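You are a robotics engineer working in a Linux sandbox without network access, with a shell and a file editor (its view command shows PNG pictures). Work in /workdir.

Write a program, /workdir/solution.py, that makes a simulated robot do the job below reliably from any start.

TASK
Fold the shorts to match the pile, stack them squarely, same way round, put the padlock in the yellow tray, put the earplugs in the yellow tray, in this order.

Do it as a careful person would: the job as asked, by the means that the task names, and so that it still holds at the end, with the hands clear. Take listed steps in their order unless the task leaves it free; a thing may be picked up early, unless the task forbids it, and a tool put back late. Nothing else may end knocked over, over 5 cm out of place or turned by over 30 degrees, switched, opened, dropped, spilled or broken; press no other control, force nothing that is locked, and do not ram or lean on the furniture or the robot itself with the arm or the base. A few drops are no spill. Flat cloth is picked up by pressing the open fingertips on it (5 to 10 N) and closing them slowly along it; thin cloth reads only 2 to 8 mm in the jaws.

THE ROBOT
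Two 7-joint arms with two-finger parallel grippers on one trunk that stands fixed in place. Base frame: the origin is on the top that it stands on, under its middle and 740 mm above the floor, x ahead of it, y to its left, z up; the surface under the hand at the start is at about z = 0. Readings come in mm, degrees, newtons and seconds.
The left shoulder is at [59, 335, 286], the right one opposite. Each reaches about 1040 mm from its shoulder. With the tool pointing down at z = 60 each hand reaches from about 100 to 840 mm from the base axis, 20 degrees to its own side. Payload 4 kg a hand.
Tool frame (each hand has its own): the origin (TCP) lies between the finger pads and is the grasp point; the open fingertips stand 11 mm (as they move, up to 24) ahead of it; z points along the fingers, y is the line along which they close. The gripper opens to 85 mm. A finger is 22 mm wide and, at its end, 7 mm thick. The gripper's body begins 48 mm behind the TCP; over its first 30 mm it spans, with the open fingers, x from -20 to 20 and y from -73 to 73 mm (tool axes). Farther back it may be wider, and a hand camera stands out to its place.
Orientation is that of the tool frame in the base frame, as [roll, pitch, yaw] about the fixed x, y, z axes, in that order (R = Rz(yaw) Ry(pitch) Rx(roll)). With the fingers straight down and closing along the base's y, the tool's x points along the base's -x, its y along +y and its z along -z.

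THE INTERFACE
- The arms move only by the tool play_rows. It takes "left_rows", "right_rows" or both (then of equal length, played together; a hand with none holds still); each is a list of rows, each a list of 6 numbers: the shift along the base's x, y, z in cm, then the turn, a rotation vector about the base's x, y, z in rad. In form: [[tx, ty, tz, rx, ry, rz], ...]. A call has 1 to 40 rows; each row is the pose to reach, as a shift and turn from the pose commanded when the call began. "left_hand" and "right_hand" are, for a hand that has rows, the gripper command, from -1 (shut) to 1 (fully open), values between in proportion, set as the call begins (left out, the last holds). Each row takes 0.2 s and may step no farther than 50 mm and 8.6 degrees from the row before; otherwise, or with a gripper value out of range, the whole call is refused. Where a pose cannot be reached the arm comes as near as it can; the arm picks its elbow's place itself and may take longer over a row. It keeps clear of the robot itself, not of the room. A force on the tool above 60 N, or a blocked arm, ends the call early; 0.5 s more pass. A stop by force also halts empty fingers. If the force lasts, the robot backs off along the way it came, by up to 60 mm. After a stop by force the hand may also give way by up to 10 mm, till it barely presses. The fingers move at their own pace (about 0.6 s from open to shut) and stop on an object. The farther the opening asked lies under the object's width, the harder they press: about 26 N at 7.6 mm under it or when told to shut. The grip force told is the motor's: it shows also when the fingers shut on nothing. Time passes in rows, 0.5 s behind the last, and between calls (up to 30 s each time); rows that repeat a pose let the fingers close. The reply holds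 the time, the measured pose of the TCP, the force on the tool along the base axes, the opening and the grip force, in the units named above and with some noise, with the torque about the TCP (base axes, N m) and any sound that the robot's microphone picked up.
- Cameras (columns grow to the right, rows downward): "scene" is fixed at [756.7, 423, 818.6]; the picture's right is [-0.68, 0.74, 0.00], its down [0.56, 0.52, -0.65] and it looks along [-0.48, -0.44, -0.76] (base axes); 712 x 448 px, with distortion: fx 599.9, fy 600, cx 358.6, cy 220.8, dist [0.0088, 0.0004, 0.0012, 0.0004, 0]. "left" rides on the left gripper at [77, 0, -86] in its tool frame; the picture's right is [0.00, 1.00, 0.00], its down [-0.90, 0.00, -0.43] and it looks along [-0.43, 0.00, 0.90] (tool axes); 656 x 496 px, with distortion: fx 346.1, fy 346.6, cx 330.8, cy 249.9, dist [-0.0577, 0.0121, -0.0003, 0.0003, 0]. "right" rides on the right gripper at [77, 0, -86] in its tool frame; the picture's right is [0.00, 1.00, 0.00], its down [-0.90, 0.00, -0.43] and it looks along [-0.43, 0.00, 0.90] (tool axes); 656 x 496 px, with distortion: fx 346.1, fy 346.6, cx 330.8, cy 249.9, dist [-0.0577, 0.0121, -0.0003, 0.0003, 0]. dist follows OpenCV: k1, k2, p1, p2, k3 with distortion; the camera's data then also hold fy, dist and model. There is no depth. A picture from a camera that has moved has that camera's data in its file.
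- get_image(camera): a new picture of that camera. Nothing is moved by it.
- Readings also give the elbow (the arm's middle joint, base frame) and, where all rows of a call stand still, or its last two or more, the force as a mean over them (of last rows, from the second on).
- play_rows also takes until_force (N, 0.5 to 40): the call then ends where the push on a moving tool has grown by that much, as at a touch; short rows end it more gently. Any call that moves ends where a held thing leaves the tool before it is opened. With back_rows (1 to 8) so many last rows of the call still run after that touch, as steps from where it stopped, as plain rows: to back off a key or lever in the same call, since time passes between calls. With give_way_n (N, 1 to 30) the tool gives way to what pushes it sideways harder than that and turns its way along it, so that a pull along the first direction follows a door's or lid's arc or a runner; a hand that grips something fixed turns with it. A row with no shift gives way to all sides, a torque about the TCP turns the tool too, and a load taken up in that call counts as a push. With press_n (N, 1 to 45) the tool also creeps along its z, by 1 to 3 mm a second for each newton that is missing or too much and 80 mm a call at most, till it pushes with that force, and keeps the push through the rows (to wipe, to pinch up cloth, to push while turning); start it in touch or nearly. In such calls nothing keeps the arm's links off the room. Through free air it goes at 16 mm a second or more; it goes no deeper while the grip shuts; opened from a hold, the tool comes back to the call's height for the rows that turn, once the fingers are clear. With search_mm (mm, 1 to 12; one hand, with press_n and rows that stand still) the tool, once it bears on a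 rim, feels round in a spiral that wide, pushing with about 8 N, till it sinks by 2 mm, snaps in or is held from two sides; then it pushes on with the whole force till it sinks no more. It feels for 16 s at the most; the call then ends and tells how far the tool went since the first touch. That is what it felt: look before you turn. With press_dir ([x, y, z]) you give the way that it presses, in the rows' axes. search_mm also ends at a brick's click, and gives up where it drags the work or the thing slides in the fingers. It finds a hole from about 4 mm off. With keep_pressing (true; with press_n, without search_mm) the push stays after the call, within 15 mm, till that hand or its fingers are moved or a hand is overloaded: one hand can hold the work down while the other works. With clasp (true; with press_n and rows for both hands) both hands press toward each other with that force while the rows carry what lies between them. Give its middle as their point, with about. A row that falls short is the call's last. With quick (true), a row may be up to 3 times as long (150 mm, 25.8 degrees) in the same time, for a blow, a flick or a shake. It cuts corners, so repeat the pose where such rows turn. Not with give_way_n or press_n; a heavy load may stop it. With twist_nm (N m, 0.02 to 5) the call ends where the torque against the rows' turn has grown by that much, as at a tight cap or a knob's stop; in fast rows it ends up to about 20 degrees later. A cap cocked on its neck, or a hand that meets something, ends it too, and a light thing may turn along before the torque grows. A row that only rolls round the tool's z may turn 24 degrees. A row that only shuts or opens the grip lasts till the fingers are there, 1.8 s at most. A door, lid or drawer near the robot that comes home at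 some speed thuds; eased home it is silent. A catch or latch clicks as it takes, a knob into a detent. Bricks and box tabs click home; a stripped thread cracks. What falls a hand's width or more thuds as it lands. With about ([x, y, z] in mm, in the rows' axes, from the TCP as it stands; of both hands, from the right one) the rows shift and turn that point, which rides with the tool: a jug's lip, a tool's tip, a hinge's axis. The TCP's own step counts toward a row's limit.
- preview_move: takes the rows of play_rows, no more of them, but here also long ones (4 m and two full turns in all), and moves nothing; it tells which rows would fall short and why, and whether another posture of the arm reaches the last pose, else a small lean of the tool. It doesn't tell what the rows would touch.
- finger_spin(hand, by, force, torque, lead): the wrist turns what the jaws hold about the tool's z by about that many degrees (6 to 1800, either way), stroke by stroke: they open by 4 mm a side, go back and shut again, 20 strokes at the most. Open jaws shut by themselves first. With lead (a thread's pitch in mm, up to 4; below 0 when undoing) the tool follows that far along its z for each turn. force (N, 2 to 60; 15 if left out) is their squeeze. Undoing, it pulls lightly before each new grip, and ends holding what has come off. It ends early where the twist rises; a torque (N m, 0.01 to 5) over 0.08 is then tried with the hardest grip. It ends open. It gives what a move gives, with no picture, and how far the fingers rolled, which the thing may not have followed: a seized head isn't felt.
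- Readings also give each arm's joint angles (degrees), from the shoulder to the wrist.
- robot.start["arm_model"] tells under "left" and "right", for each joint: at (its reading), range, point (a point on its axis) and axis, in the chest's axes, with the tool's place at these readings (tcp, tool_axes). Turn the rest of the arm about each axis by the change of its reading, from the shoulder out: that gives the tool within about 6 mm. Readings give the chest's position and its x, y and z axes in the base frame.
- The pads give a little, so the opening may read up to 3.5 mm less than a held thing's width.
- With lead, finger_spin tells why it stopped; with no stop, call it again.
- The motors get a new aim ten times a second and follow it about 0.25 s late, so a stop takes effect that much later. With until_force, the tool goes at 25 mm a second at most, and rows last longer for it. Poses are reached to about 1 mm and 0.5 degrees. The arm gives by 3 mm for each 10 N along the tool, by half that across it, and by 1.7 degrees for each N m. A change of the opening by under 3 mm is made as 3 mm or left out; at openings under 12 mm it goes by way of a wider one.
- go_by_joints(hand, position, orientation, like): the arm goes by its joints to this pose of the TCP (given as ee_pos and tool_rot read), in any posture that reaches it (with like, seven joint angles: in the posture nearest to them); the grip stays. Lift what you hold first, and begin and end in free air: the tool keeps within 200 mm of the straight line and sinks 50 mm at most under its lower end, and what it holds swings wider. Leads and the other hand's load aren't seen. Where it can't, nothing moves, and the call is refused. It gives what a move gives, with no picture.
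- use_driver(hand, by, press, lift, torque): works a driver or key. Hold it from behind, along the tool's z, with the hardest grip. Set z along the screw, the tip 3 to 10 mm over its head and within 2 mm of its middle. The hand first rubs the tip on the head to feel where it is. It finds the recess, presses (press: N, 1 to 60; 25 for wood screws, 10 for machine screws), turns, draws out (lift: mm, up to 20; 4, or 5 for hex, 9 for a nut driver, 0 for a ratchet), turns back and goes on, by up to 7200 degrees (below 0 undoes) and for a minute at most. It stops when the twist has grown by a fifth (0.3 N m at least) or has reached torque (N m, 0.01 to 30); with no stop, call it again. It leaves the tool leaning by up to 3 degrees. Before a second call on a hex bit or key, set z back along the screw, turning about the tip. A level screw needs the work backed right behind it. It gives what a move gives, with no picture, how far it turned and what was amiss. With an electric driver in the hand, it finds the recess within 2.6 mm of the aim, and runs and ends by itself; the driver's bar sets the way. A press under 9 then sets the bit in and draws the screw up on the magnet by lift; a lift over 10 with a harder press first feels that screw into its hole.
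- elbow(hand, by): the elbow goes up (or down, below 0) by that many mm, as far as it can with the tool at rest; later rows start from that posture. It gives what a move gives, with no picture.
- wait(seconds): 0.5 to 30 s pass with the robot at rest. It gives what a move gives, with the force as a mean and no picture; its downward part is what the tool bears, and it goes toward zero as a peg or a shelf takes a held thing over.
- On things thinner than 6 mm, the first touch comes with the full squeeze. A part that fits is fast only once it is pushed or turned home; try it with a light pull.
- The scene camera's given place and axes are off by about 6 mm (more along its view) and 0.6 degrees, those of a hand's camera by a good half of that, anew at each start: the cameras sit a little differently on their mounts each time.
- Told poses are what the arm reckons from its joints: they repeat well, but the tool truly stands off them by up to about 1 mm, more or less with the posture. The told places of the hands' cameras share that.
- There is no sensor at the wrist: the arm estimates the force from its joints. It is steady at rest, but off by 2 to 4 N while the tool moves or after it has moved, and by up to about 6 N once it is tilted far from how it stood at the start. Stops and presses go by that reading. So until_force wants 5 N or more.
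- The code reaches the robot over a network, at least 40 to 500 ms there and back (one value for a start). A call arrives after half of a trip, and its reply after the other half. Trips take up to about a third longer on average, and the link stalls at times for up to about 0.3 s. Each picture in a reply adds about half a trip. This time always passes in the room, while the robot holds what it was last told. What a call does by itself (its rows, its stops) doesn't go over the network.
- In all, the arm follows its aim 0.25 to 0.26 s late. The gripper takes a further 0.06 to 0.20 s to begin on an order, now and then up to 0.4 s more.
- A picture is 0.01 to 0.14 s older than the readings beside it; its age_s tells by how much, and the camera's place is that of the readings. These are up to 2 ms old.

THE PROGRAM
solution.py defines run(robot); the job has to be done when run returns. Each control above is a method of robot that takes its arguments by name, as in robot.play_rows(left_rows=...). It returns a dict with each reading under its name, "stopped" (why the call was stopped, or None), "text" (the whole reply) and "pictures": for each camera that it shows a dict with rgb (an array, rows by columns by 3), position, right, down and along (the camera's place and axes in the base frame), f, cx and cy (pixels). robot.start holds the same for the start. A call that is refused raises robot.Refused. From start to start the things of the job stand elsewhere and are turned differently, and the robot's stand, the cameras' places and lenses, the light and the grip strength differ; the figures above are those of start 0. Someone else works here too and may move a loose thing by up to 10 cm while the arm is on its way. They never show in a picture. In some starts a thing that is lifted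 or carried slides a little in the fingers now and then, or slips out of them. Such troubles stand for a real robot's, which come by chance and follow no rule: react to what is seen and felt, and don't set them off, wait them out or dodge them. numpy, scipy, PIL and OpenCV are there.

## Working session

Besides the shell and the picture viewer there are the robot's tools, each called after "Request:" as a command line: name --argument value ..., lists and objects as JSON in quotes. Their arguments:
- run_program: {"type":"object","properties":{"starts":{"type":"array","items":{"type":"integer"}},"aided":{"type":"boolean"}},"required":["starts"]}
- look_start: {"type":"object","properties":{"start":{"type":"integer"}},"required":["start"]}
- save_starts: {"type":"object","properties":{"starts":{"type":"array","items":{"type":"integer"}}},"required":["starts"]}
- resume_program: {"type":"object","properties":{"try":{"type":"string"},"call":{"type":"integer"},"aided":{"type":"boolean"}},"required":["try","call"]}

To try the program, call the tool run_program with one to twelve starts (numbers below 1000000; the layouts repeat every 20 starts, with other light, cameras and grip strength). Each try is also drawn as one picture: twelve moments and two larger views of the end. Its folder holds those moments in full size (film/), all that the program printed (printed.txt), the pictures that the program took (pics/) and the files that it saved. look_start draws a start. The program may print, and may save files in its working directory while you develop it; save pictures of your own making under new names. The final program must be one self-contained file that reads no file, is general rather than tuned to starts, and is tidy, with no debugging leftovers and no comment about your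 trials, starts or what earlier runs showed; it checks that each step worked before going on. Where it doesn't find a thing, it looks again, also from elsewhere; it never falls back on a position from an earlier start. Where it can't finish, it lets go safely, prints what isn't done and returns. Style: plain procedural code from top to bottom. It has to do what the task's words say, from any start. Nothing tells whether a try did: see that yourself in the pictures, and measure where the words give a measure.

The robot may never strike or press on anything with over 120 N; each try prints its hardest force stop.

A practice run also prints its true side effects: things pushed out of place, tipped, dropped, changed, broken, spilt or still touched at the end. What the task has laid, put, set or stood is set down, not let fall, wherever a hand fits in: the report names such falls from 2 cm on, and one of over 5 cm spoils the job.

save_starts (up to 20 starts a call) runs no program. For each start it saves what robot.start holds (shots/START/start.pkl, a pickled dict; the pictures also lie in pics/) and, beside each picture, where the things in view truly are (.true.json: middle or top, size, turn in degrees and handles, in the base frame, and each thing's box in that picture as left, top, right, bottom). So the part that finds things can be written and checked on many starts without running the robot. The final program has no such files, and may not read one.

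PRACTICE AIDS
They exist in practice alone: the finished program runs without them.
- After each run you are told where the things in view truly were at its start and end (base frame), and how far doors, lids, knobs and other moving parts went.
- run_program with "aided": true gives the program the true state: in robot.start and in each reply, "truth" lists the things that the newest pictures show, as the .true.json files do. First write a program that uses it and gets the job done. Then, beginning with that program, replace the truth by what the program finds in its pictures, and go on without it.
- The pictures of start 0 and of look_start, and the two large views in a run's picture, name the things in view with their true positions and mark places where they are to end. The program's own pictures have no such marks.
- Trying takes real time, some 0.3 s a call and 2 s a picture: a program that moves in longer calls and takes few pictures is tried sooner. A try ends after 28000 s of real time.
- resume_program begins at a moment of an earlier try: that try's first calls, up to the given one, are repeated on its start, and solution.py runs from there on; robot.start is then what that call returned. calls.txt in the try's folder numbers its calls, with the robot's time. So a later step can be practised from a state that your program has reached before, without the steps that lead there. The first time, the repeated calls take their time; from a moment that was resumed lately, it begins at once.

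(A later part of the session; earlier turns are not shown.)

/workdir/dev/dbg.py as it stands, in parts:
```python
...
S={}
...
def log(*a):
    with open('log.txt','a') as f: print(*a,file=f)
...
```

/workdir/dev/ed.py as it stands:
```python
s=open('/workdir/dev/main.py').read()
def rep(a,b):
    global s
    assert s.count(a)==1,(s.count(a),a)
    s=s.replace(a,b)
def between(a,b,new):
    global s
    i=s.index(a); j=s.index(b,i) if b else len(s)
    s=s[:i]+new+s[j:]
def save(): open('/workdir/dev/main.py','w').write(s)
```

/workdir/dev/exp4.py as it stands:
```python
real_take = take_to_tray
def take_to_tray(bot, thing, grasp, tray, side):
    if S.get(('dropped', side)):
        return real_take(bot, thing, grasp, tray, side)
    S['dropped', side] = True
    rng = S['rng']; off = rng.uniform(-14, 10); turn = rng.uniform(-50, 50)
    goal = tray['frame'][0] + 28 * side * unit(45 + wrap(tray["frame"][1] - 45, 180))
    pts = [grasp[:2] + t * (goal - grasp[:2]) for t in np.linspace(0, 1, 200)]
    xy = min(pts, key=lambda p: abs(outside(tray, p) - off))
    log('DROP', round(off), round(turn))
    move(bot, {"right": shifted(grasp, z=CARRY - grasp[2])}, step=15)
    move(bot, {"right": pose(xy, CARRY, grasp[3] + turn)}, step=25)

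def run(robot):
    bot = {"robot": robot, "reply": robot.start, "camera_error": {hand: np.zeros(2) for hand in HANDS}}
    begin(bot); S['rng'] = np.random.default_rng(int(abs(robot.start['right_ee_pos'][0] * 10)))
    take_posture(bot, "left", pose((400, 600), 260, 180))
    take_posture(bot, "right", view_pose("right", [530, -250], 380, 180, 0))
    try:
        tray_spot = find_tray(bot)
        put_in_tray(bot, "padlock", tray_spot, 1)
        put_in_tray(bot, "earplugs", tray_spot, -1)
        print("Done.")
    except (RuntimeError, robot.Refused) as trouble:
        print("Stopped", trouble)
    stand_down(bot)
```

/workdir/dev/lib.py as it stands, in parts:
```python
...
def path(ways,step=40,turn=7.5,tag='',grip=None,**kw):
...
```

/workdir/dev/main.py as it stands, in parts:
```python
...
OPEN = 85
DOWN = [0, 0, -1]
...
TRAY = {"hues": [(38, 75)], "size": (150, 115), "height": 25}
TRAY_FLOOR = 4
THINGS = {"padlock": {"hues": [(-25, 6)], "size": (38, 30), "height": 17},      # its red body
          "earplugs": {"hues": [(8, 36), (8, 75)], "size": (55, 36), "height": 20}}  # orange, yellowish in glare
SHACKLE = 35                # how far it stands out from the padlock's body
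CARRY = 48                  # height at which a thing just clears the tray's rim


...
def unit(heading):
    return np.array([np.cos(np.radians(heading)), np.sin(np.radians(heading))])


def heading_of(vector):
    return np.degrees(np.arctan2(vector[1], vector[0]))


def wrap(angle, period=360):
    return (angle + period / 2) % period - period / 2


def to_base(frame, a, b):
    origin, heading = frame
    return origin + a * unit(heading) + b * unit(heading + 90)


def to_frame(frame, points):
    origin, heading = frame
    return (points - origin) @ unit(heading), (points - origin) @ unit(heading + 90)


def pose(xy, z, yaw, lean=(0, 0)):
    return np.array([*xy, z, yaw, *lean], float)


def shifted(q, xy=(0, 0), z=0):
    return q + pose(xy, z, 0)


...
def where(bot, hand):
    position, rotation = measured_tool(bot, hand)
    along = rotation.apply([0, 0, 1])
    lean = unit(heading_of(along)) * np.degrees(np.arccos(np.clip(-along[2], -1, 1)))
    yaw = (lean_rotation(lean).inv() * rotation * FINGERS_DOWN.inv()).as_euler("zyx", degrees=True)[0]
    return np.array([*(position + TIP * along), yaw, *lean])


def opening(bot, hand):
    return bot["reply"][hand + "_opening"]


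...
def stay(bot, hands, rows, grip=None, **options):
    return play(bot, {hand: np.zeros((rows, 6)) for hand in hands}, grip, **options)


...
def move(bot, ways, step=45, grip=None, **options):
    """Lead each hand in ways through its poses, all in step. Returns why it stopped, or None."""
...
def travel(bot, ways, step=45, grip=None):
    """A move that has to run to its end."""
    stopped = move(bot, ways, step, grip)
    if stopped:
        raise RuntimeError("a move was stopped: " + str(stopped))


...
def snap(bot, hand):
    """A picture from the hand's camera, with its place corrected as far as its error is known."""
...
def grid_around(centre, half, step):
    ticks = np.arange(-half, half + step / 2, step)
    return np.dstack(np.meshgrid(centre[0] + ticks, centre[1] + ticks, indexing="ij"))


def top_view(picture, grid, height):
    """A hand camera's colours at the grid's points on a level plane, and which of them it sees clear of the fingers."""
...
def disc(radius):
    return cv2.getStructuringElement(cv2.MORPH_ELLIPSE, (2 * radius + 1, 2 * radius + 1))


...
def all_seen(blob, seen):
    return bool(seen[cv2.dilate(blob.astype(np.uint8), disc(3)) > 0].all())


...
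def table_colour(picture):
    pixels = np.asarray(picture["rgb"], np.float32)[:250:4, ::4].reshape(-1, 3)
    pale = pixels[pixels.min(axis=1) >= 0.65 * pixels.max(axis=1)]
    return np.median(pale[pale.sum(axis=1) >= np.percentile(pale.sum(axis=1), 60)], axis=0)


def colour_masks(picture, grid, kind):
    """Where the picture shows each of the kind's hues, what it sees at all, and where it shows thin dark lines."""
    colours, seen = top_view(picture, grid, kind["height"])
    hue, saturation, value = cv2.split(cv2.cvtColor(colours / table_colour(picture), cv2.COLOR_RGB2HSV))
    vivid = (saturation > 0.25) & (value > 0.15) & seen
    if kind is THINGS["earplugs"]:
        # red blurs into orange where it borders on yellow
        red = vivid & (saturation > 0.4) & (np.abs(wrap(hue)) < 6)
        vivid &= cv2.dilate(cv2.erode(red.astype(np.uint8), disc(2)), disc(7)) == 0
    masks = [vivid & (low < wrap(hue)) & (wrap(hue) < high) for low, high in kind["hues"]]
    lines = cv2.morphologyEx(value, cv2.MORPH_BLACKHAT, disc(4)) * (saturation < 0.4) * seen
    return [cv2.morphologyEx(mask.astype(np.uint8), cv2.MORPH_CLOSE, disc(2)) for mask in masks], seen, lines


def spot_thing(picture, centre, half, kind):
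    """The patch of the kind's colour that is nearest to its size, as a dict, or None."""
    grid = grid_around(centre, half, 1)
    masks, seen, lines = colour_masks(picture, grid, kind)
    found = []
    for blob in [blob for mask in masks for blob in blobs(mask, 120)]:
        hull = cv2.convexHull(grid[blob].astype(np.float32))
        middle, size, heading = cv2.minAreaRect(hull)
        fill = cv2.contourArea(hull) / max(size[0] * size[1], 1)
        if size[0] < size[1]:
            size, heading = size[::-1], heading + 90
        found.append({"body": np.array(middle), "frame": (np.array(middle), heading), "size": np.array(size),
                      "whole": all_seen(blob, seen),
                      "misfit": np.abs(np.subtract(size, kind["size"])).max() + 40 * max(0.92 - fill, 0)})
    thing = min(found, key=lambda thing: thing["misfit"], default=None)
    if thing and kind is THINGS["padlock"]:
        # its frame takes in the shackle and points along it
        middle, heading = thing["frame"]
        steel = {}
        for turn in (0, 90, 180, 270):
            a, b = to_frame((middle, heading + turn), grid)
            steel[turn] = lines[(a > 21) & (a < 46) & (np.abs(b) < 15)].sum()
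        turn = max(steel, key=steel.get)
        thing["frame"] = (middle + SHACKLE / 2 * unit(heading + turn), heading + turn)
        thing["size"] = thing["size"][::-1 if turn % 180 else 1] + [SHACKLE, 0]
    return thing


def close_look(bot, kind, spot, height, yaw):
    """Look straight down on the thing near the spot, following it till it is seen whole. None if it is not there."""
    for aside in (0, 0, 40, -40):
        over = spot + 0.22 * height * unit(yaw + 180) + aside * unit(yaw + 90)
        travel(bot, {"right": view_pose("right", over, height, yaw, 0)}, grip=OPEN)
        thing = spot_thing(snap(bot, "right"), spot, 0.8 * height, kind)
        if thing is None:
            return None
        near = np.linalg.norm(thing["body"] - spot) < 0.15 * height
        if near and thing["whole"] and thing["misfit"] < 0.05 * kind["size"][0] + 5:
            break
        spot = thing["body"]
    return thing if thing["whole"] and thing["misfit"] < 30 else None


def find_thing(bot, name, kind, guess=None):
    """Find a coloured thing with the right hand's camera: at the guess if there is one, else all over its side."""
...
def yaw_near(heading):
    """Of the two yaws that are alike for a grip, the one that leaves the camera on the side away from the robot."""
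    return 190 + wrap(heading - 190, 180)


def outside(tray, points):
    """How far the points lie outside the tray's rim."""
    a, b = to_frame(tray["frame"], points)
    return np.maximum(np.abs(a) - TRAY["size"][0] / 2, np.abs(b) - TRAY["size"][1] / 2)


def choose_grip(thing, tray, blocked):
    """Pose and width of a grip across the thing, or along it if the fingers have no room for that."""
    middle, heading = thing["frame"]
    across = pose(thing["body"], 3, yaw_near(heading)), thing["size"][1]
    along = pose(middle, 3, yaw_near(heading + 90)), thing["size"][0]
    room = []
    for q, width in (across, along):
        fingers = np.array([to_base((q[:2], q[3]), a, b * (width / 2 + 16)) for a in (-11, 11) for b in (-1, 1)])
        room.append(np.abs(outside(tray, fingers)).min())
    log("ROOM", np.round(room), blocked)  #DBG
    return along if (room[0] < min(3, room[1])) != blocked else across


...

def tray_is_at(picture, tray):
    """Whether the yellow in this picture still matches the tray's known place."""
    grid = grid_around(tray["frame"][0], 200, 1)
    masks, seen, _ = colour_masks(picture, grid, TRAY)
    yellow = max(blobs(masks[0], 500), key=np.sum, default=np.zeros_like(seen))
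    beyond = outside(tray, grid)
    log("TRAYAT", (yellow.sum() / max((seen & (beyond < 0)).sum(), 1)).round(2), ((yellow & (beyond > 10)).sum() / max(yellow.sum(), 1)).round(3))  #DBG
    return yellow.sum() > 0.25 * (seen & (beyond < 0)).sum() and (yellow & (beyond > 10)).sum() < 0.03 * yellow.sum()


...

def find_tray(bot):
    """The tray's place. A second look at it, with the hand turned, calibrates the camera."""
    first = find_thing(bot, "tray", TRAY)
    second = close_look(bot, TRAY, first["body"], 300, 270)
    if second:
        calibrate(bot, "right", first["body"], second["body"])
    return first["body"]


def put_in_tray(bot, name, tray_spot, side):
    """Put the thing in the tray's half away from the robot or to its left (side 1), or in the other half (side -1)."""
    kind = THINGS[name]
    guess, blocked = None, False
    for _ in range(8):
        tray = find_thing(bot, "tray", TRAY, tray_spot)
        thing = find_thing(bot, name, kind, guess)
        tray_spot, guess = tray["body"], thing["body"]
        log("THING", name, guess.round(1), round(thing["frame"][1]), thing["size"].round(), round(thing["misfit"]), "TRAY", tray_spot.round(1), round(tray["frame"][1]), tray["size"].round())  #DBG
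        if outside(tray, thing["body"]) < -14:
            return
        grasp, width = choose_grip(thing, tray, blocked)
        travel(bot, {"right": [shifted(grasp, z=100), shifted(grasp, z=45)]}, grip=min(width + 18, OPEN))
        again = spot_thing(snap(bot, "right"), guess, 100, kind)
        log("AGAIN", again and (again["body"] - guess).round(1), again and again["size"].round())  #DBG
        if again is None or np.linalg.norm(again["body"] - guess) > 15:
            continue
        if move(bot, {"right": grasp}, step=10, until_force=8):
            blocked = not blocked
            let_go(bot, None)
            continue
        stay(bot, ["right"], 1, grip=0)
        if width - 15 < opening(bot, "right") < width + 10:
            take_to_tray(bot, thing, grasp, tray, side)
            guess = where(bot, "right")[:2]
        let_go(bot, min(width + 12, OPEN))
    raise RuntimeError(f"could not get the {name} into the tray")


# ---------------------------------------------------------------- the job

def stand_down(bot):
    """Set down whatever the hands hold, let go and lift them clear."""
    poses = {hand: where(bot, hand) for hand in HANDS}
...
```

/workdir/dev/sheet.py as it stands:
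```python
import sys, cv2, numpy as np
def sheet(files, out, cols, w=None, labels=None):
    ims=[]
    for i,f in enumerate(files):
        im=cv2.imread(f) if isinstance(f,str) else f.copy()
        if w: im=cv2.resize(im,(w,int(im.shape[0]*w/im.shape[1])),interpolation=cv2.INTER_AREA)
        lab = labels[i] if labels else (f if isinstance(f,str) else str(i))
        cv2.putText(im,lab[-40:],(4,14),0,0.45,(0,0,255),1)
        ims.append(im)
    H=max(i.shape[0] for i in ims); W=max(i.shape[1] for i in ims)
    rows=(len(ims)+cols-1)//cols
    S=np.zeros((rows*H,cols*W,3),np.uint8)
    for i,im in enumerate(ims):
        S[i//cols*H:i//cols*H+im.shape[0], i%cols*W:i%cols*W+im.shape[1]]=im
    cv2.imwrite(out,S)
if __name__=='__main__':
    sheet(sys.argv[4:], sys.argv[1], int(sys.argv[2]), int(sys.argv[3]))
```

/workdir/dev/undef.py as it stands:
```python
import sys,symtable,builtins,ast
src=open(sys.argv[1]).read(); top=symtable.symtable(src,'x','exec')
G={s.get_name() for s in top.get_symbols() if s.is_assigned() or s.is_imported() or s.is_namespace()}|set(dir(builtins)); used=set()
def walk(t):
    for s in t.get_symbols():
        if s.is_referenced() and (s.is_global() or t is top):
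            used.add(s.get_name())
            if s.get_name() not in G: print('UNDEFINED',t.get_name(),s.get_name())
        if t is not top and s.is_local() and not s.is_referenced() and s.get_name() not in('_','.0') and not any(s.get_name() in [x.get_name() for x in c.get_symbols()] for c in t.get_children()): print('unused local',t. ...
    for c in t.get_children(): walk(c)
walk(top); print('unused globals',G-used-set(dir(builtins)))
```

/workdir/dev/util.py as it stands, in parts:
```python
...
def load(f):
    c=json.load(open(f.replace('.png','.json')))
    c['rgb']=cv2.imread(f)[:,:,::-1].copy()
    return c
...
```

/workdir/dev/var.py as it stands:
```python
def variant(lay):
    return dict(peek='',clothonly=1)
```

Request:
run_program --starts '[0,1,2,12,14,15,16,19]' --aided true

```text
start 0: the program ran to its end; ended at 223 s after 147 calls; force stops 0; side effects: none; picture: runs/031_start0/film.png
truly, at the start (base frame, mm): blue work shorts middle [372.0, 295.0, 3.0], its own corners (two of the hem, then the upper outer ends) [[610.0, -22.0, 7.0], [610.0, 612.0, 7.0], [130.0, 493.0, 7.0], [131.0, 100.0, 11.0]], the middle of its top edge [130.0, 295.0, 2.0], 100% lying open; padlock middle [598.0, -195.0, 9.0], turned -116.0 degrees; issue tray top [476.0, -206.0, 4.0], turned 4.0 degrees; earplugs middle [586.0, -81.0, 10.0], turned 82.0 degrees; yellow tray middle [476.0, -206.0, 13.0], turned 4.0 degrees
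truly, at the end (base frame, mm): blue work shorts middle [372.0, 295.0, 3.0], its own corners (two of the hem, then the upper outer ends) [[610.0, -22.0, 7.0], [610.0, 612.0, 7.0], [130.0, 493.0, 7.0], [131.0, 100.0, 11.0]], the middle of its top edge [130.0, 295.0, 2.0], 100% lying open; padlock middle [477.0, -174.0, 23.0], turned 15.0 degrees; issue tray top [476.0, -214.0, 4.0], turned 1.0 degrees; earplugs middle [476.0, -242.0, 14.0], turned 90.0 degrees; yellow tray middle [476.0, -214.0, 13.0], turned 1.0 degrees
Done.

start 1: the program ran to its end; ended at 109 s after 68 calls; force stops 0; side effects: padlock was let fall 3 cm into its place; picture: runs/031_start1/film.png
truly, at the start (base frame, mm): blue work shorts middle [372.0, 295.0, 3.0], its own corners (two of the hem, then the upper outer ends) [[610.0, -22.0, 7.0], [610.0, 612.0, 7.0], [130.0, 493.0, 7.0], [131.0, 100.0, 11.0]], the middle of its top edge [130.0, 295.0, 2.0], 100% lying open; padlock middle [513.0, -129.0, 9.0], turned -68.0 degrees; issue tray top [380.0, -95.0, 4.0], turned 90.0 degrees; earplugs middle [514.0, -240.0, 10.0], turned -52.0 degrees; yellow tray middle [380.0, -95.0, 13.0], turned 90.0 degrees
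truly, at the end (base frame, mm): blue work shorts middle [372.0, 295.0, 3.0], its own corners (two of the hem, then the upper outer ends) [[610.0, -22.0, 7.0], [610.0, 612.0, 7.0], [130.0, 493.0, 7.0], [131.0, 100.0, 11.0]], the middle of its top edge [130.0, 295.0, 2.0], 100% lying open; padlock middle [374.0, -123.0, 13.0], turned -81.0 degrees; issue tray top [380.0, -96.0, 4.0], turned 90.0 degrees; earplugs middle [352.0, -94.0, 21.0], turned 0.0 degrees; yellow tray middle [380.0, -96.0, 13.0], turned 90.0 degrees
Done.

start 2: the program ran to its end; ended at 136 s after 94 calls; force stops 0; side effects: none; picture: runs/031_start2/film.png
truly, at the start (base frame, mm): blue work shorts middle [372.0, 295.0, 3.0], its own corners (two of the hem, then the upper outer ends) [[610.0, -22.0, 7.0], [610.0, 612.0, 7.0], [130.0, 493.0, 7.0], [131.0, 100.0, 11.0]], the middle of its top edge [130.0, 295.0, 2.0], 100% lying open; padlock middle [536.0, -213.0, 9.0], turned -64.0 degrees; issue tray top [380.0, -95.0, 4.0], turned 90.0 degrees; earplugs middle [570.0, -129.0, 10.0], turned 12.0 degrees; yellow tray middle [380.0, -95.0, 13.0], turned 90.0 degrees
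truly, at the end (base frame, mm): blue work shorts middle [372.0, 295.0, 3.0], its own corners (two of the hem, then the upper outer ends) [[610.0, -22.0, 7.0], [610.0, 612.0, 7.0], [130.0, 493.0, 7.0], [131.0, 100.0, 11.0]], the middle of its top edge [130.0, 295.0, 2.0], 100% lying open; padlock middle [494.0, -90.0, 9.0], turned -6.0 degrees; issue tray top [380.0, -95.0, 4.0], turned 90.0 degrees; earplugs middle [570.0, -129.0, 10.0], turned 12.0 degrees; yellow tray middle [380.0, -95.0, 13.0], turned 90.0 degrees; folded blue shorts middle [421.0, 806.0, 24.0], turned 92.0 degrees; folded blue shorts middle [427.0, 813.0, 8.0], turned 89.0 degrees
Stopped could not get the padlock into the tray

start 12: the program ran to its end; ended at 108 s after 64 calls; force stops 0; side effects: none; picture: runs/031_start12/film.png
truly, at the start (base frame, mm): blue work shorts middle [372.0, 295.0, 3.0], its own corners (two of the hem, then the upper outer ends) [[610.0, -22.0, 7.0], [610.0, 612.0, 7.0], [130.0, 493.0, 7.0], [131.0, 100.0, 11.0]], the middle of its top edge [130.0, 295.0, 2.0], 100% lying open; padlock middle [554.0, -108.0, 9.0], turned 1.0 degrees; issue tray top [380.0, -95.0, 4.0], turned 90.0 degrees; earplugs middle [403.0, -260.0, 10.0], turned 161.0 degrees; yellow tray middle [380.0, -95.0, 13.0], turned 90.0 degrees
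truly, at the end (base frame, mm): blue work shorts middle [372.0, 295.0, 3.0], its own corners (two of the hem, then the upper outer ends) [[610.0, -22.0, 7.0], [610.0, 612.0, 7.0], [130.0, 493.0, 7.0], [131.0, 100.0, 11.0]], the middle of its top edge [130.0, 295.0, 2.0], 100% lying open; padlock middle [429.0, -116.0, 23.0], turned 91.0 degrees; issue tray top [380.0, -95.0, 4.0], turned 90.0 degrees; earplugs middle [363.0, -102.0, 32.0], turned -153.0 degrees; yellow tray middle [380.0, -95.0, 13.0], turned 90.0 degrees; folded blue shorts middle [387.0, 784.0, 24.0], turned 93.0 degrees; folded blue shorts middle [392.0, 791.0, 8.0], turned 91.0 degrees
Done.

start 14: the program ran to its end; ended at 132 s after 110 calls; force stops 0; side effects: none; picture: runs/031_start14/film.png
truly, at the start (base frame, mm): blue work shorts middle [372.0, 295.0, 3.0], its own corners (two of the hem, then the upper outer ends) [[610.0, -22.0, 7.0], [610.0, 612.0, 7.0], [130.0, 493.0, 7.0], [131.0, 100.0, 11.0]], the middle of its top edge [130.0, 295.0, 2.0], 100% lying open; padlock middle [514.0, -76.0, 9.0], turned 47.0 degrees; issue tray top [380.0, -95.0, 4.0], turned 90.0 degrees; earplugs middle [589.0, -198.0, 10.0], turned 44.0 degrees; yellow tray middle [380.0, -95.0, 13.0], turned 90.0 degrees
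truly, at the end (base frame, mm): blue work shorts middle [372.0, 295.0, 3.0], its own corners (two of the hem, then the upper outer ends) [[610.0, -22.0, 7.0], [610.0, 612.0, 7.0], [130.0, 493.0, 7.0], [131.0, 100.0, 11.0]], the middle of its top edge [130.0, 295.0, 2.0], 100% lying open; padlock middle [409.0, -74.0, 37.0], turned -91.0 degrees; issue tray top [380.0, -95.0, 4.0], turned 90.0 degrees; earplugs middle [474.0, -138.0, 24.0], turned 90.0 degrees; yellow tray middle [380.0, -95.0, 13.0], turned 90.0 degrees; folded blue shorts middle [397.0, 779.0, 24.0], turned 97.0 degrees; folded blue shorts middle [401.0, 786.0, 8.0], turned 94.0 degrees
Done.

start 15: the program ran to its end; ended at 259 s after 182 calls; force stops 0; side effects: issue tray was pushed out of place; picture: runs/031_start15/film.png
truly, at the start (base frame, mm): blue work shorts middle [372.0, 295.0, 3.0], its own corners (two of the hem, then the upper outer ends) [[610.0, -22.0, 7.0], [610.0, 612.0, 7.0], [130.0, 493.0, 7.0], [131.0, 100.0, 11.0]], the middle of its top edge [130.0, 295.0, 2.0], 100% lying open; padlock middle [510.0, -99.0, 9.0], turned 86.0 degrees; issue tray top [380.0, -95.0, 4.0], turned 90.0 degrees; earplugs middle [495.0, -232.0, 10.0], turned -135.0 degrees; yellow tray middle [380.0, -95.0, 13.0], turned 90.0 degrees
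truly, at the end (base frame, mm): blue work shorts middle [372.0, 296.0, 3.0], its own corners (two of the hem, then the upper outer ends) [[606.0, -23.0, 4.0], [610.0, 613.0, 5.0], [130.0, 494.0, 6.0], [131.0, 100.0, 10.0]], the middle of its top edge [130.0, 295.0, 2.0], 100% lying open; padlock middle [398.0, -76.0, 37.0], turned 49.0 degrees; issue tray top [388.0, -47.0, 4.0], turned 49.0 degrees; earplugs middle [415.0, -111.0, 30.0], turned -131.0 degrees; yellow tray middle [388.0, -47.0, 13.0], turned 49.0 degrees
Stopped could not find the earplugs

start 16: the program ran to its end; ended at 271 s after 176 calls; force stops 0; side effects: issue tray was pushed out of place; picture: runs/031_start16/film.png
truly, at the start (base frame, mm): blue work shorts middle [372.0, 295.0, 3.0], its own corners (two of the hem, then the upper outer ends) [[610.0, -22.0, 7.0], [610.0, 612.0, 7.0], [130.0, 493.0, 7.0], [131.0, 100.0, 11.0]], the middle of its top edge [130.0, 295.0, 2.0], 100% lying open; padlock middle [524.0, -200.0, 9.0], turned -96.0 degrees; issue tray top [380.0, -95.0, 4.0], turned 90.0 degrees; earplugs middle [592.0, -117.0, 10.0], turned 100.0 degrees; yellow tray middle [380.0, -95.0, 13.0], turned 90.0 degrees
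truly, at the end (base frame, mm): blue work shorts middle [372.0, 296.0, 2.0], its own corners (two of the hem, then the upper outer ends) [[606.0, -23.0, 3.0], [610.0, 613.0, 4.0], [130.0, 494.0, 5.0], [132.0, 99.0, 9.0]], the middle of its top edge [130.0, 295.0, 2.0], 100% lying open; padlock middle [453.0, -157.0, 9.0], turned 156.0 degrees; issue tray top [392.0, -50.0, 5.0], turned 55.0 degrees; earplugs middle [464.0, -96.0, 28.0], turned 55.0 degrees; yellow tray middle [392.0, -51.0, 13.0], turned 55.0 degrees; folded blue shorts middle [391.0, 809.0, 24.0], turned 98.0 degrees; folded blue shorts middle [396.0, 815.0, 8.0], turned 95.0 degrees
Stopped could not get the earplugs into the tray

start 19: the program ran to its end; ended at 152 s after 84 calls; force stops 0; side effects: none; picture: runs/031_start19/film.png
truly, at the start (base frame, mm): blue work shorts middle [372.0, 295.0, 3.0], its own corners (two of the hem, then the upper outer ends) [[610.0, -22.0, 7.0], [610.0, 612.0, 7.0], [130.0, 493.0, 7.0], [131.0, 100.0, 11.0]], the middle of its top edge [130.0, 295.0, 2.0], 100% lying open; padlock middle [513.0, -200.0, 9.0], turned -44.0 degrees; issue tray top [380.0, -95.0, 4.0], turned 90.0 degrees; earplugs middle [518.0, -95.0, 10.0], turned -21.0 degrees; yellow tray middle [380.0, -95.0, 13.0], turned 90.0 degrees
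truly, at the end (base frame, mm): blue work shorts middle [372.0, 295.0, 3.0], its own corners (two of the hem, then the upper outer ends) [[610.0, -22.0, 7.0], [610.0, 612.0, 7.0], [130.0, 493.0, 7.0], [131.0, 100.0, 11.0]], the middle of its top edge [130.0, 295.0, 2.0], 100% lying open; padlock middle [410.0, -96.0, 13.0], turned 180.0 degrees; issue tray top [380.0, -95.0, 4.0], turned 90.0 degrees; earplugs middle [351.0, -93.0, 14.0], turned 0.0 degrees; yellow tray middle [380.0, -95.0, 13.0], turned 90.0 degrees; folded blue shorts middle [392.0, 800.0, 24.0], turned 95.0 degrees; folded blue shorts middle [397.0, 806.0, 8.0], turned 93.0 degrees
Done.
```

```bash
cd /workdir; cat > dev/lg.py <<'EOF'
import sys,re,glob
for d in sorted(glob.glob(f'/workdir/runs/{sys.argv[1]}_*'),key=lambda d:int(d.split('start')[1])):
    s=d.split('start')[1]
    if len(sys.argv)>2 and s not in sys.argv[2:]: continue
    out=[f'== {s}: ']; last={}
    for l in open(d+'/log.txt'):
        l=re.sub(r'\.0?(?=[ \],\n])','',l).replace(', ',',')
        w=l.split()
        if 'TOBJ' in l: last[w[1][0]]=' '.join(w[2 if w[1]!='yellow' else 3:])
        elif l.startswith('THING'):
            out.append('\n  '+' '.join(f'{k.upper()}{v}' for k,v in last.items())+' | '+re.sub(r'\.\d','',re.sub(r' +',' ',l[6:].split('TRAY')[0])).replace('padlock','p').replace('earplugs','e')); last={}
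        elif l.startswith(('ROOM','DROP','GRIP')): out.append(re.sub(r' +',' ',l.strip())+' ')
        elif l.startswith('#') and len(w)>3 and w[2] in('put_in_tray','take_to_tray','grip_thing','set_down'):
            z=re.search(r'\[[^,]*,[^,]*,([^\]]*)\]',l).group(1); o=re.search(r' o([\d.]+) g([\d.]+)',l)
            if 'stopped' in l: out.append(f'stop@{z} ')
            elif float(o.group(2))>10 and w[2]!='take_to_tray': out.append(f'o{o.group(1)} ')
    print(''.join(out),'\n  ',last)
EOF
python3 dev/lg.py 031 2 12 14 15 16 0 1| cut -c1-190
```

```text
== 0: 
  P[598,-195,9] -116 0 E[586,-81,10] 82 0 Y[476,-206,13] 4 0 | p [ 583 -188] 333 [70 40] 5 ROOM [23 16] False o38.1 DROP 3 -24 
  P[559,-159,19] -57 90 | p [ 547 -145] 303 [74 25] 6 ROOM [2 6] False stop@11.6 
  Y[477,-205,13] 4 0 | p [ 547 -144] 301 [74 25] 6 ROOM [4 7] True stop@12.1 
   | p [ 547 -144] 301 [74 25] 6 ROOM [4 7] False stop@23.8 
   | p [ 547 -144] 300 [74 24] 6 ROOM [4 7] True stop@12 
   | p [ 547 -145 ] 304 [74 25] 6 ROOM [3 6] False stop@11.4 
  Y[476,-207,13] 3 0 | p [ 547 -144] 300 [73 25] 6 ROOM [5 9] True o63.2 
  P[477,-174,23] 17 90 Y[476,-214,13] 1 0 | p [ 455 -184] 4 [72 18] 12 
   | e [586 -82] 172 [59 39] 4 ROOM [39 52] False o35.9 DROP -10 23 
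  E[556,-165,23] 90 31 | e [ 555 -174] 180 [62 53] 20 ROOM [11 24] False 
  E[617,-232,10] 116 0 | e [ 617 -232] 27 [59 39] 4 ROOM [58 38] False o35.9 
  E[476,-242,14] 90 0 P[477,-174,23] 15 90 | e [ 476 -242] 0 [60 39] 5  
   {}
== 1: 
  P[513,-129,9] -68 0 E[514,-240,10] -52 0 Y[380,-95,13] 90 0 | p [ 498 -136] 381 [69 40] 4 ROOM [21 9] False o38 DROP -13 20 
  P[374,-123,13] -81 180 Y[380,-96,13] 90 0 | p [ 388 -121] 189 [67 37] 2 
   | e [ 513 -240] 37 [57 38] 2 ROOM [51 89] False o35.9 DROP 1 7 
  E[428,-184,10] -67 0 | e [ 427 -183] 24 [58 40] 4 ROOM [ 0 11] False o55.3 stop@22.6 
  E[352,-94,21] 0 13 | e [350 -94] 86 [62 42] 7  
   {}
== 2: 
  P[536,-213,9] -64 0 E[570,-129,10] 12 0 Y[380,-95,13] 90 0 | p [ 521 -220] 387 [68 38] 3 ROOM [41 72] False o38 DROP -4 9 
  P[484,-138,9] -7 0 | p [ 482 -154] 444 [68 38] 3 ROOM [ 6 24] False stop@21.4 
   | p [ 483 -155] 444 [67 40] 2 ROOM [ 6 25] True o33.7 
  P[488,-122,9] -6 0 | p [ 486 -138] 444 [67 38] 2 ROOM [ 2 17] True stop@21.3 
   | p [ 486 -138] 444 [68 40] 3 ROOM [ 3 18] False stop@20.9 
   | p [ 486 -138] 444 [68 39] 3 ROOM [ 3 18] True o33.7 
  P[491,-107,9] -7 0 | p [ 490 -123] 444 [68 39] 3 ROOM [ 0 20] True stop@20.7 
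   | p [ 490 -123] 444 [68 40] 3 ROOM [ 1 21] False o33.3  
   {}
== 12: 
  P[554,-108,9] 1 0 E[403,-260,10] 161 0 Y[380,-95,13] 90 0 | p [ 552 -124] 450 [66 35] 3 ROOM [66 88] False o38 DROP -3 22 
  P[429,-116,23] 107 90 | p [ 426 -136] 104 [70 16] 14 
   | e [ 402 -260] 71 [55 38] 2 ROOM [85 62] False o36 DROP -10 30 
  P[429,-116,23] 91 90 E[363,-102,32] -153 90 | e [ 356 -108] 27 [53 25] 11  
   {}
== 14: 
  P[514,-76,9] 47 0 E[589,-198,10] 44 0 Y[380,-95,13] 90 0 | p [526 -86] 135 [69 40] 4 ROOM [38 15] False o38.4 DROP 7 1 
  P[487,-93,33] 149 90 | p [485 -92] 146 [77 25] 6 ROOM [5 6] False o17.3 stop@6.7 
  P[409,-74,37] -91 90 | p [405 -77] 90 [74 16] 19 
   | e [ 589 -197] 135 [55 38] 2 ROOM [102 96] False o36 DROP 3 49 
  E[474,-138,24] 90 35 | e [419 -71] 86 [44 13] 26  
   {}
== 15: 
  P[510,-99,9] 86 0 E[495,-232,10] -135 0 Y[380,-95,13] 90 0 | p [ 527 -100 ] 176 [69 39] 4 ROOM [59 3] False o37.9 DROP 10 -29 
  P[482,-99,33] 141 90 | p [481 -98] 139 [77 25] 6 ROOM [1 7] False o3.1 
  P[513,-74,33] 24 90 Y[388,-47,13] 49 0 | p [512 -74 ] 27 [77 24] 7 ROOM [ 7 13] False o17.2 stop@7.1 
  P[399,-76,37] 50 90 | p [394 -80] 229 [74 16] 19 
   | e [ 497 -232] 135 [56 37] 1 ROOM [115 84] False o36 DROP -6 -2  
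   {'p': '[398,-76,37] 49 90', 'e': '[415,-111,30] -131 43'}
== 16: 
  P[524,-200,9] -96 0 E[592,-117,10] 100 0 Y[380,-95,13] 90 0 | p [ 507 -199 ] 354 [68 36] 3 ROOM [46 31] False o38 DROP -10 -41 
  P[457,-146,34] -137 0 | p [ 439 -134] 313 [69 41] 4 
   | e [ 592 -117] 9 [54 35] 1 ROOM [122 94] False o35.9 DROP 3 -37 
  E[471,-104,33] 97 56 | e [ 465 -103] 165 [63 41] 10 ROOM [ 9 32] False stop@37.9 
  P[457,-147,34] -137 0 E[471,-104,33] 96 55 | e [ 466 -103] 165 [63 42] 10 ROOM [ 8 31] True o22.8 
  P[445,-147,34] -151 0 E[469,-107,28] 76 90 Y[386,-77,13] 75 0 | e [ 462 -107] 63 [49 32] 10 ROOM [22 5] True stop@35.7 
   | e [ 463 -106] 62 [49 33] 10 ROOM [21 6] False o22.8 
  P[438,-147,34] -159 0 E[467,-103,28] 62 90 Y[392,-63,13] 62 0 | e [ 461 -103 ] 54 [50 28] 9 ROOM [23 0] False o22.8 
  P[453,-157,9] 156 0 E[466,-100,28] 54 90 Y[395,-53,13] 54 1 | e [ 459 -100] 54 [54 25] 15 ROOM [22 5] False o22.8 
  E[464,-98,28] 55 90 Y[393,-51,13] 55 1 | e [458 -99] 55 [54 36] 6 ROOM [27 4] False o22.8  
   {'e': '[374,-32,70] 55 90', 'y': '[303,14,55] 55 0'}
```

```bash
cd /workdir && python3 - <<'EOF'
import sys,cv2,glob; sys.path.insert(0,'dev')
from sheet import sheet
ims=[];lab=[]
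for s,k in ((14,[-4,-3,-2,-1]),(15,[-41,-40,-39,-38]),(16,[-14,-13]),(12,[-1]),(1,[-1])):
    fs=sorted(glob.glob(f'runs/031_start{s}/pics/*_right.png'))
    for i in k:
        ims.append(cv2.imread(fs[i])[20:340,128:528]); lab.append(f'{s}:{fs[i][-13:-10]}')
sheet(ims,'dev/s.jpg',4,labels=lab)
EOF
grep -n 'DROP' runs/031_start15/log.txt; awk '/DROP/{n++} n==2' runs/031_start15/log.txt | grep -E 'pic|TOBJ' | head -12
```

```text
33:DROP 10 -29
115:DROP -6 -2
#92 pic right 
   TOBJ padlock [398.0, -76.0, 37.0] 49.0 90
   TOBJ earplugs [415.0, -111.0, 30.0] -131.0 43
#94 pic right 
#96 pic right 
#98 pic right 
#100 pic right 
#102 pic right 
#104 pic right 
#106 pic right 
#108 pic right 
#110 pic right 
```

View /workdir/dev/s.jpg

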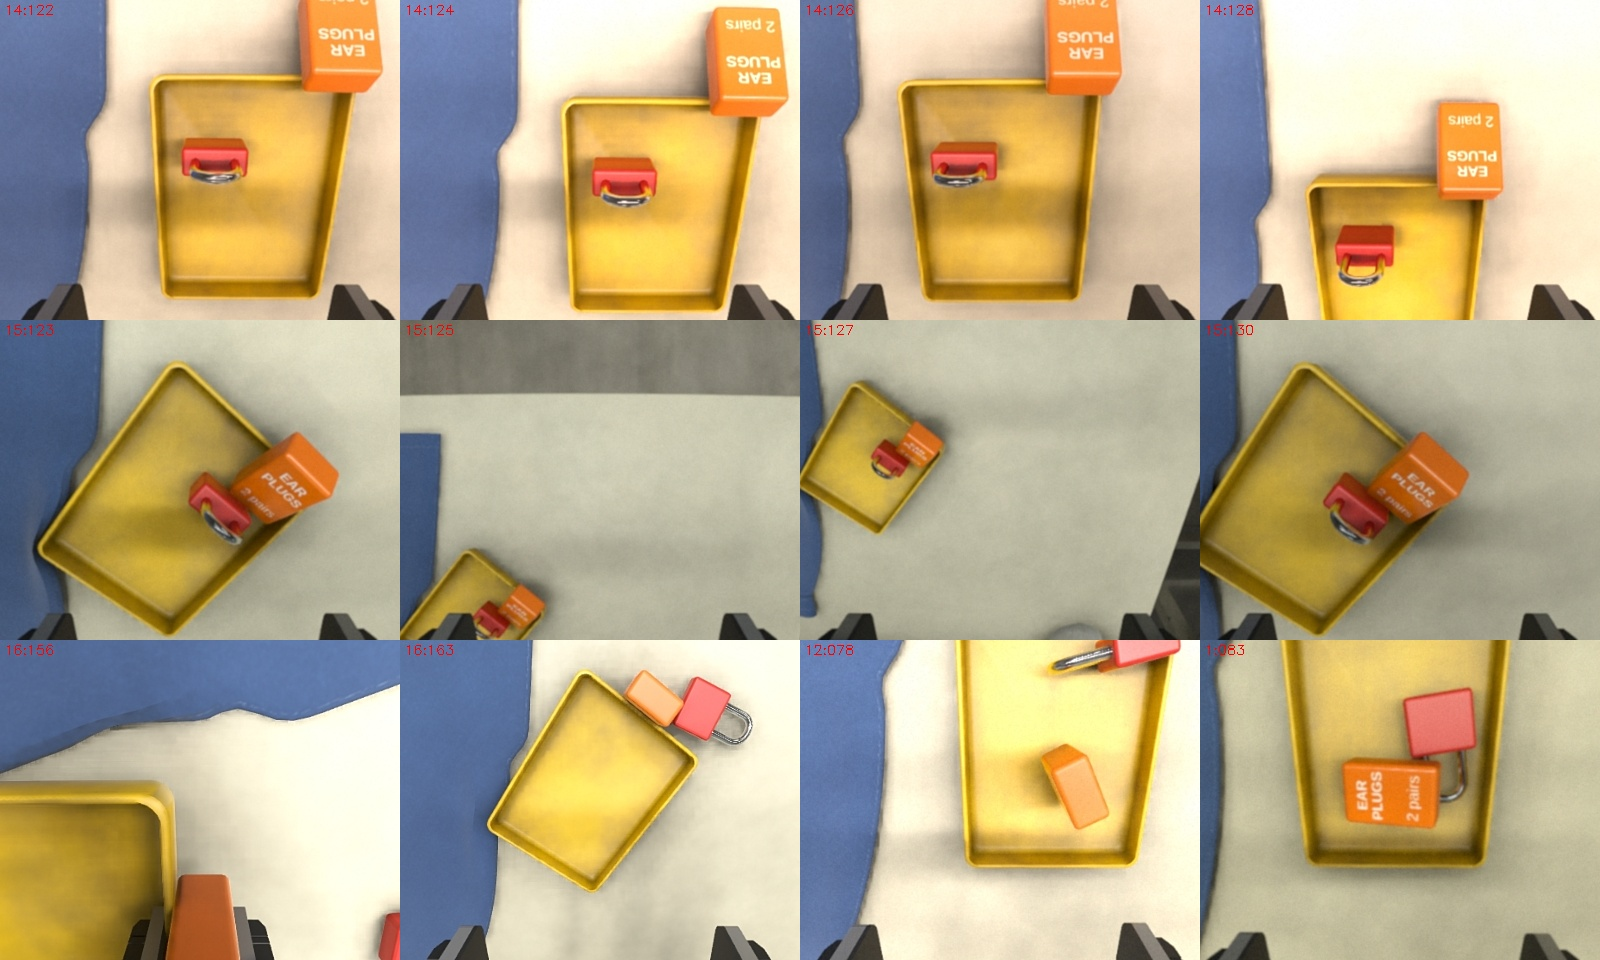

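```bash
cd /workdir && cat > dev/t_h.py <<'EOF'
import sys,cv2,glob; sys.path.insert(0,'/workdir/dev')
import numpy as np, clean_029 as S
from util import load
from sheet import sheet
ims=[]
for f,c in (('14/pics/122',(440,-110)),('14/pics/128',(440,-110)),('15/pics/123',(400,-80)),('15/pics/130',(400,-80))):
    p=load(f'/workdir/runs/031_start{f}_right.png'); g=S.grid_around(c,100,1)
    col,seen=S.top_view(p,g,20); h,s,v=cv2.split(cv2.cvtColor(col/S.table_colour(p),cv2.COLOR_RGB2HSV)); h=S.wrap(h)
    o=np.full(col.shape,200,'u1')
    for lo,hi,k in ((-25,8,(0,0,255)),(8,27,(0,128,255)),(27,31,(0,180,0)),(31,36,(255,0,0)),(36,40,(255,0,255)),(40,75,(0,255,255))): o[(h>lo)&(h<=hi)&(s>.25)&seen]=k
    ims.append(cv2.resize(o,None,fx=1.7,fy=1.7,interpolation=0))
sheet(ims,'/workdir/dev/s.jpg',4)
EOF
python3 dev/t_h.py
```

```text
(no output)
```

View /workdir/dev/s.jpg

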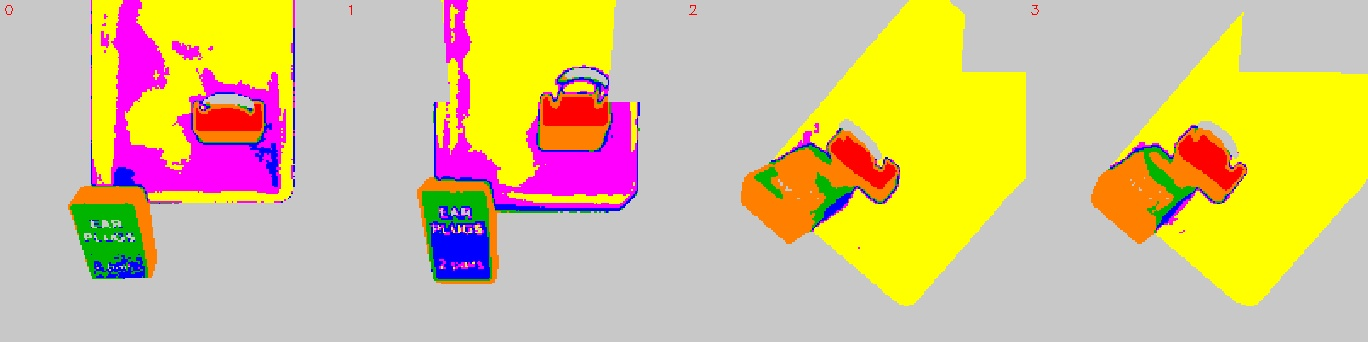

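```bash
cd /workdir && grep -h '^THING' runs/02[012]_*/log.txt | sed 's/ TRAY.*//' | awk '{print $NF}' | sort -n | uniq -c | tr '\n' ';'; echo; grep -E '^ROOM \[ ?([0-9]|1[0-9])\.' runs/02[012]_*/log.txt; cat > /tmp/e.py <<'EOF'
exec(open('/workdir/dev/ed.py').read())
rep('''CARRY = 48                  # height at which a thing just clears the tray's rim
''','''GRIP_LOW = 3                # height of the fingertips in a grip on the open table
GRIP_HIGH = 28              # and in a grip over the tray's rim
LIFT = 45                   # by which a thing just clears the rim
''')
rep('''    lines = cv2.morphologyEx(value, cv2.MORPH_BLACKHAT, disc(4)) * (saturation < 0.4) * seen
    return [cv2.morphologyEx(mask.astype(np.uint8), cv2.MORPH_CLOSE, disc(2)) for mask in masks], seen, lines
''','''    masks = [cv2.morphologyEx(mask.astype(np.uint8), cv2.MORPH_CLOSE, disc(2)) for mask in masks]
    without_fringes = [cv2.morphologyEx(mask, cv2.MORPH_OPEN, disc(4)) for mask in masks]
    lines = cv2.morphologyEx(value, cv2.MORPH_BLACKHAT, disc(4)) * (saturation < 0.4) * seen
    return masks + without_fringes, seen, lines
''')
rep('''                      "whole": all_seen(blob, seen),
''','''                      "outline": hull[:, 0], "whole": all_seen(blob, seen),
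''')
between('def choose_grip(','def tray_is_at(','''def long_way(tray):
    """The heading of the tray's length that points away from the robot or to its left."""
    return 45 + wrap(tray["frame"][1] - 45, 180)


def choose_grip(thing, tray, blocked):
    """Pose and opening for a grip across the thing. Where the tray's wall is in the way, it stays above the rim."""
    jaws = thing["body"], yaw_near(thing["frame"][1])
    reach = thing["size"][1] / 2 + 16
    swept = np.array([to_base(jaws, a, b) for a in (-11, 11) for b in np.linspace(-reach, reach, 9)])
    log("ROOM", round(outside(tray, swept).min()), blocked)  #DBG
    height, play_room = (GRIP_HIGH, 30) if blocked or outside(tray, swept).min() < 9 else (GRIP_LOW, 18)
    return pose(jaws[0], height, jaws[1]), min(thing["size"][1] + play_room, OPEN)


def slide_from_rim(bot, grasp, tray):
    """Set the shut fingertips on a thing that lies lower than the rim, and slide it away from the wall."""
    beyond = outside(tray, grasp[:2])
    if abs(beyond) > 13 and move(bot, {"right": shifted(grasp, z=10 - grasp[2])}, step=8, until_force=6):
        away = 35 * np.sign(beyond) * unit(heading_of(grasp[:2] - tray["frame"][0]))
        log("GRIP slide", where(bot, "right")[2].round(), away.round())  #DBG
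        move(bot, {"right": shifted(where(bot, "right"), away)}, step=6, press_n=7, press_dir=DOWN)


def lift_clear(bot):
    here = where(bot, "right")
    travel(bot, {"right": shifted(here, z=110 - here[2])}, step=25)


''')
between('def take_to_tray(','def find_tray(','''def take_to_tray(bot, thing, grasp, tray, side):
    """Carry the gripped thing just over the rim and set it down across one half of the tray."""
    heading = thing["frame"][1]
    yaw = yaw_near(grasp[3] + long_way(tray) + 90 - heading)
    slot = tray["frame"][0] + 28 * side * unit(long_way(tray)), heading + yaw - grasp[3]
    over = pose(to_base(slot, *to_frame(thing["frame"], grasp[:2])), grasp[2] + LIFT, yaw)
    lifted, floor = shifted(grasp, z=LIFT), TRAY_FLOOR
    if move(bot, {"right": lifted}, step=15) or move(bot, {"right": over}, step=25):
        return
    if not tray_is_at(snap(bot, "right"), tray):
        # it goes back to where it lay, so that the tray can be looked for
        over, floor = lifted, 0
        if move(bot, {"right": over}, step=25):
            return
    move(bot, {"right": pose(over[:2], floor + GRIP_LOW, over[3])}, step=8, until_force=8)


''')
between('def put_in_tray(','# ---------------------------------------------------------------- the job','''def put_in_tray(bot, name, tray_spot, side):
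    """Put the thing in the half of the tray on that side (1 or -1) of its middle. Returns the side where it lies."""
    kind = THINGS[name]
    guess, blocked = None, False
    for _ in range(10):
        tray = find_thing(bot, "tray", TRAY, tray_spot)
        thing = find_thing(bot, name, kind, guess)
        tray_spot, guess = tray["body"], thing["body"]
        log("THING", name, guess.round(1), round(thing["frame"][1]), thing["size"].round(), round(thing["misfit"]), "out", round(outside(tray, thing["outline"]).max()), "TRAY", tray_spot.round(1), round(tray["frame"][1]), tray["size"].round())  #DBG
        if outside(tray, thing["outline"]).max() < 3:
            return 1 if (guess - tray_spot) @ unit(long_way(tray)) > 0 else -1
        grasp, width = choose_grip(thing, tray, blocked)
        travel(bot, {"right": [shifted(grasp, z=100), shifted(grasp, z=45)]}, grip=width)
        again = spot_thing(snap(bot, "right"), guess, 100, kind)
        log("AGAIN", again and (again["body"] - guess).round(1), again and again["size"].round())  #DBG
        if again is None or np.linalg.norm(again["body"] - guess) > 15:
            continue
        blocked = bool(move(bot, {"right": grasp}, step=10, until_force=8))
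        if not blocked:
            stay(bot, ["right"], 1, grip=0)
            held = opening(bot, "right")
            if held > 10:
                take_to_tray(bot, thing, grasp, tray, side)
            elif grasp[2] == GRIP_HIGH:
                slide_from_rim(bot, grasp, tray)
            if held > 2:
                stay(bot, ["right"], 1, grip=min(held + 14, OPEN))
            guess = where(bot, "right")[:2]
        lift_clear(bot)
    raise RuntimeError(f"could not get the {name} into the tray")


''')
rep('''        put_in_tray(bot, "padlock", tray_spot, 1)
''','''        side = put_in_tray(bot, "padlock", tray_spot, 1)
''')
rep('''put_in_tray(bot, "earplugs", tray_spot, -1)''','''put_in_tray(bot, "earplugs", tray_spot, -side)''')
rep('thing["misfit"] < 30 else None','thing["misfit"] < 24 else None')
save()
EOF
python3 /tmp/e.py
sed -i 's/shifted(grasp, z=CARRY - grasp\[2\])/shifted(grasp, z=LIFT)/; s/pose(xy, CARRY,/pose(xy, grasp[2] + LIFT,/; s/        put_in_tray(bot, "padlock"/        side = put_in_tray(bot, "padlock"/; s/tray_spot, -1)/tray_spot, -side)/' dev/exp4.py
cat dev/main.py dev/dbg.py dev/var.py dev/exp4.py > solution.py; python3 -m py_compile solution.py; python3 dev/undef.py solution.py | grep -v 'unused local'
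python3 - <<'EOF'
import sys,glob; sys.path.insert(0,'/workdir/dev'); sys.path.insert(0,'/workdir')
import numpy as np, solution as S
from util import load
for f,c in (('14/pics/122',(440,-110)),('14/pics/124',(440,-110)),('14/pics/126',(440,-110)),('14/pics/128',(440,-110)),('15/pics/123',(400,-80)),('15/pics/130',(400,-80)),('16/pics/163',(450,-100))):
    t=S.spot_thing(load(f'/workdir/runs/031_start{f}_right.png'),np.array(c,float),184,S.THINGS['earplugs']); print(f,t['body'].round(),round(t['frame'][1]),t['size'].round(),round(t['misfit']),t['whole'])
EOF
```

```text
      8 0;     27 1;     49 2;     37 3;      5 4;      4 5;      2 7;
runs/020_start65/log.txt:ROOM [10. 21.] False
runs/020_start70/log.txt:ROOM [ 6. 21.] False
runs/022_start64/log.txt:ROOM [ 4. 20.] False
unused globals {'run', 'time'}
14/pics/122 [ 473. -142.] 18 [65. 46.] 13 False
14/pics/124 [ 473. -141.] 19 [69. 47.] 18 True
14/pics/126 [ 476. -143.] 0 [55. 44.] 8 False
14/pics/128 [ 474. -142.] 180 [63. 48.] 14 True
15/pics/123 [ 412. -115.] 135 [55. 52.] 20 True
15/pics/130 [ 411. -112.] 135 [54. 47.] 12 True
16/pics/163 [ 461. -101.] 55 [42. 25.] 15 True
```

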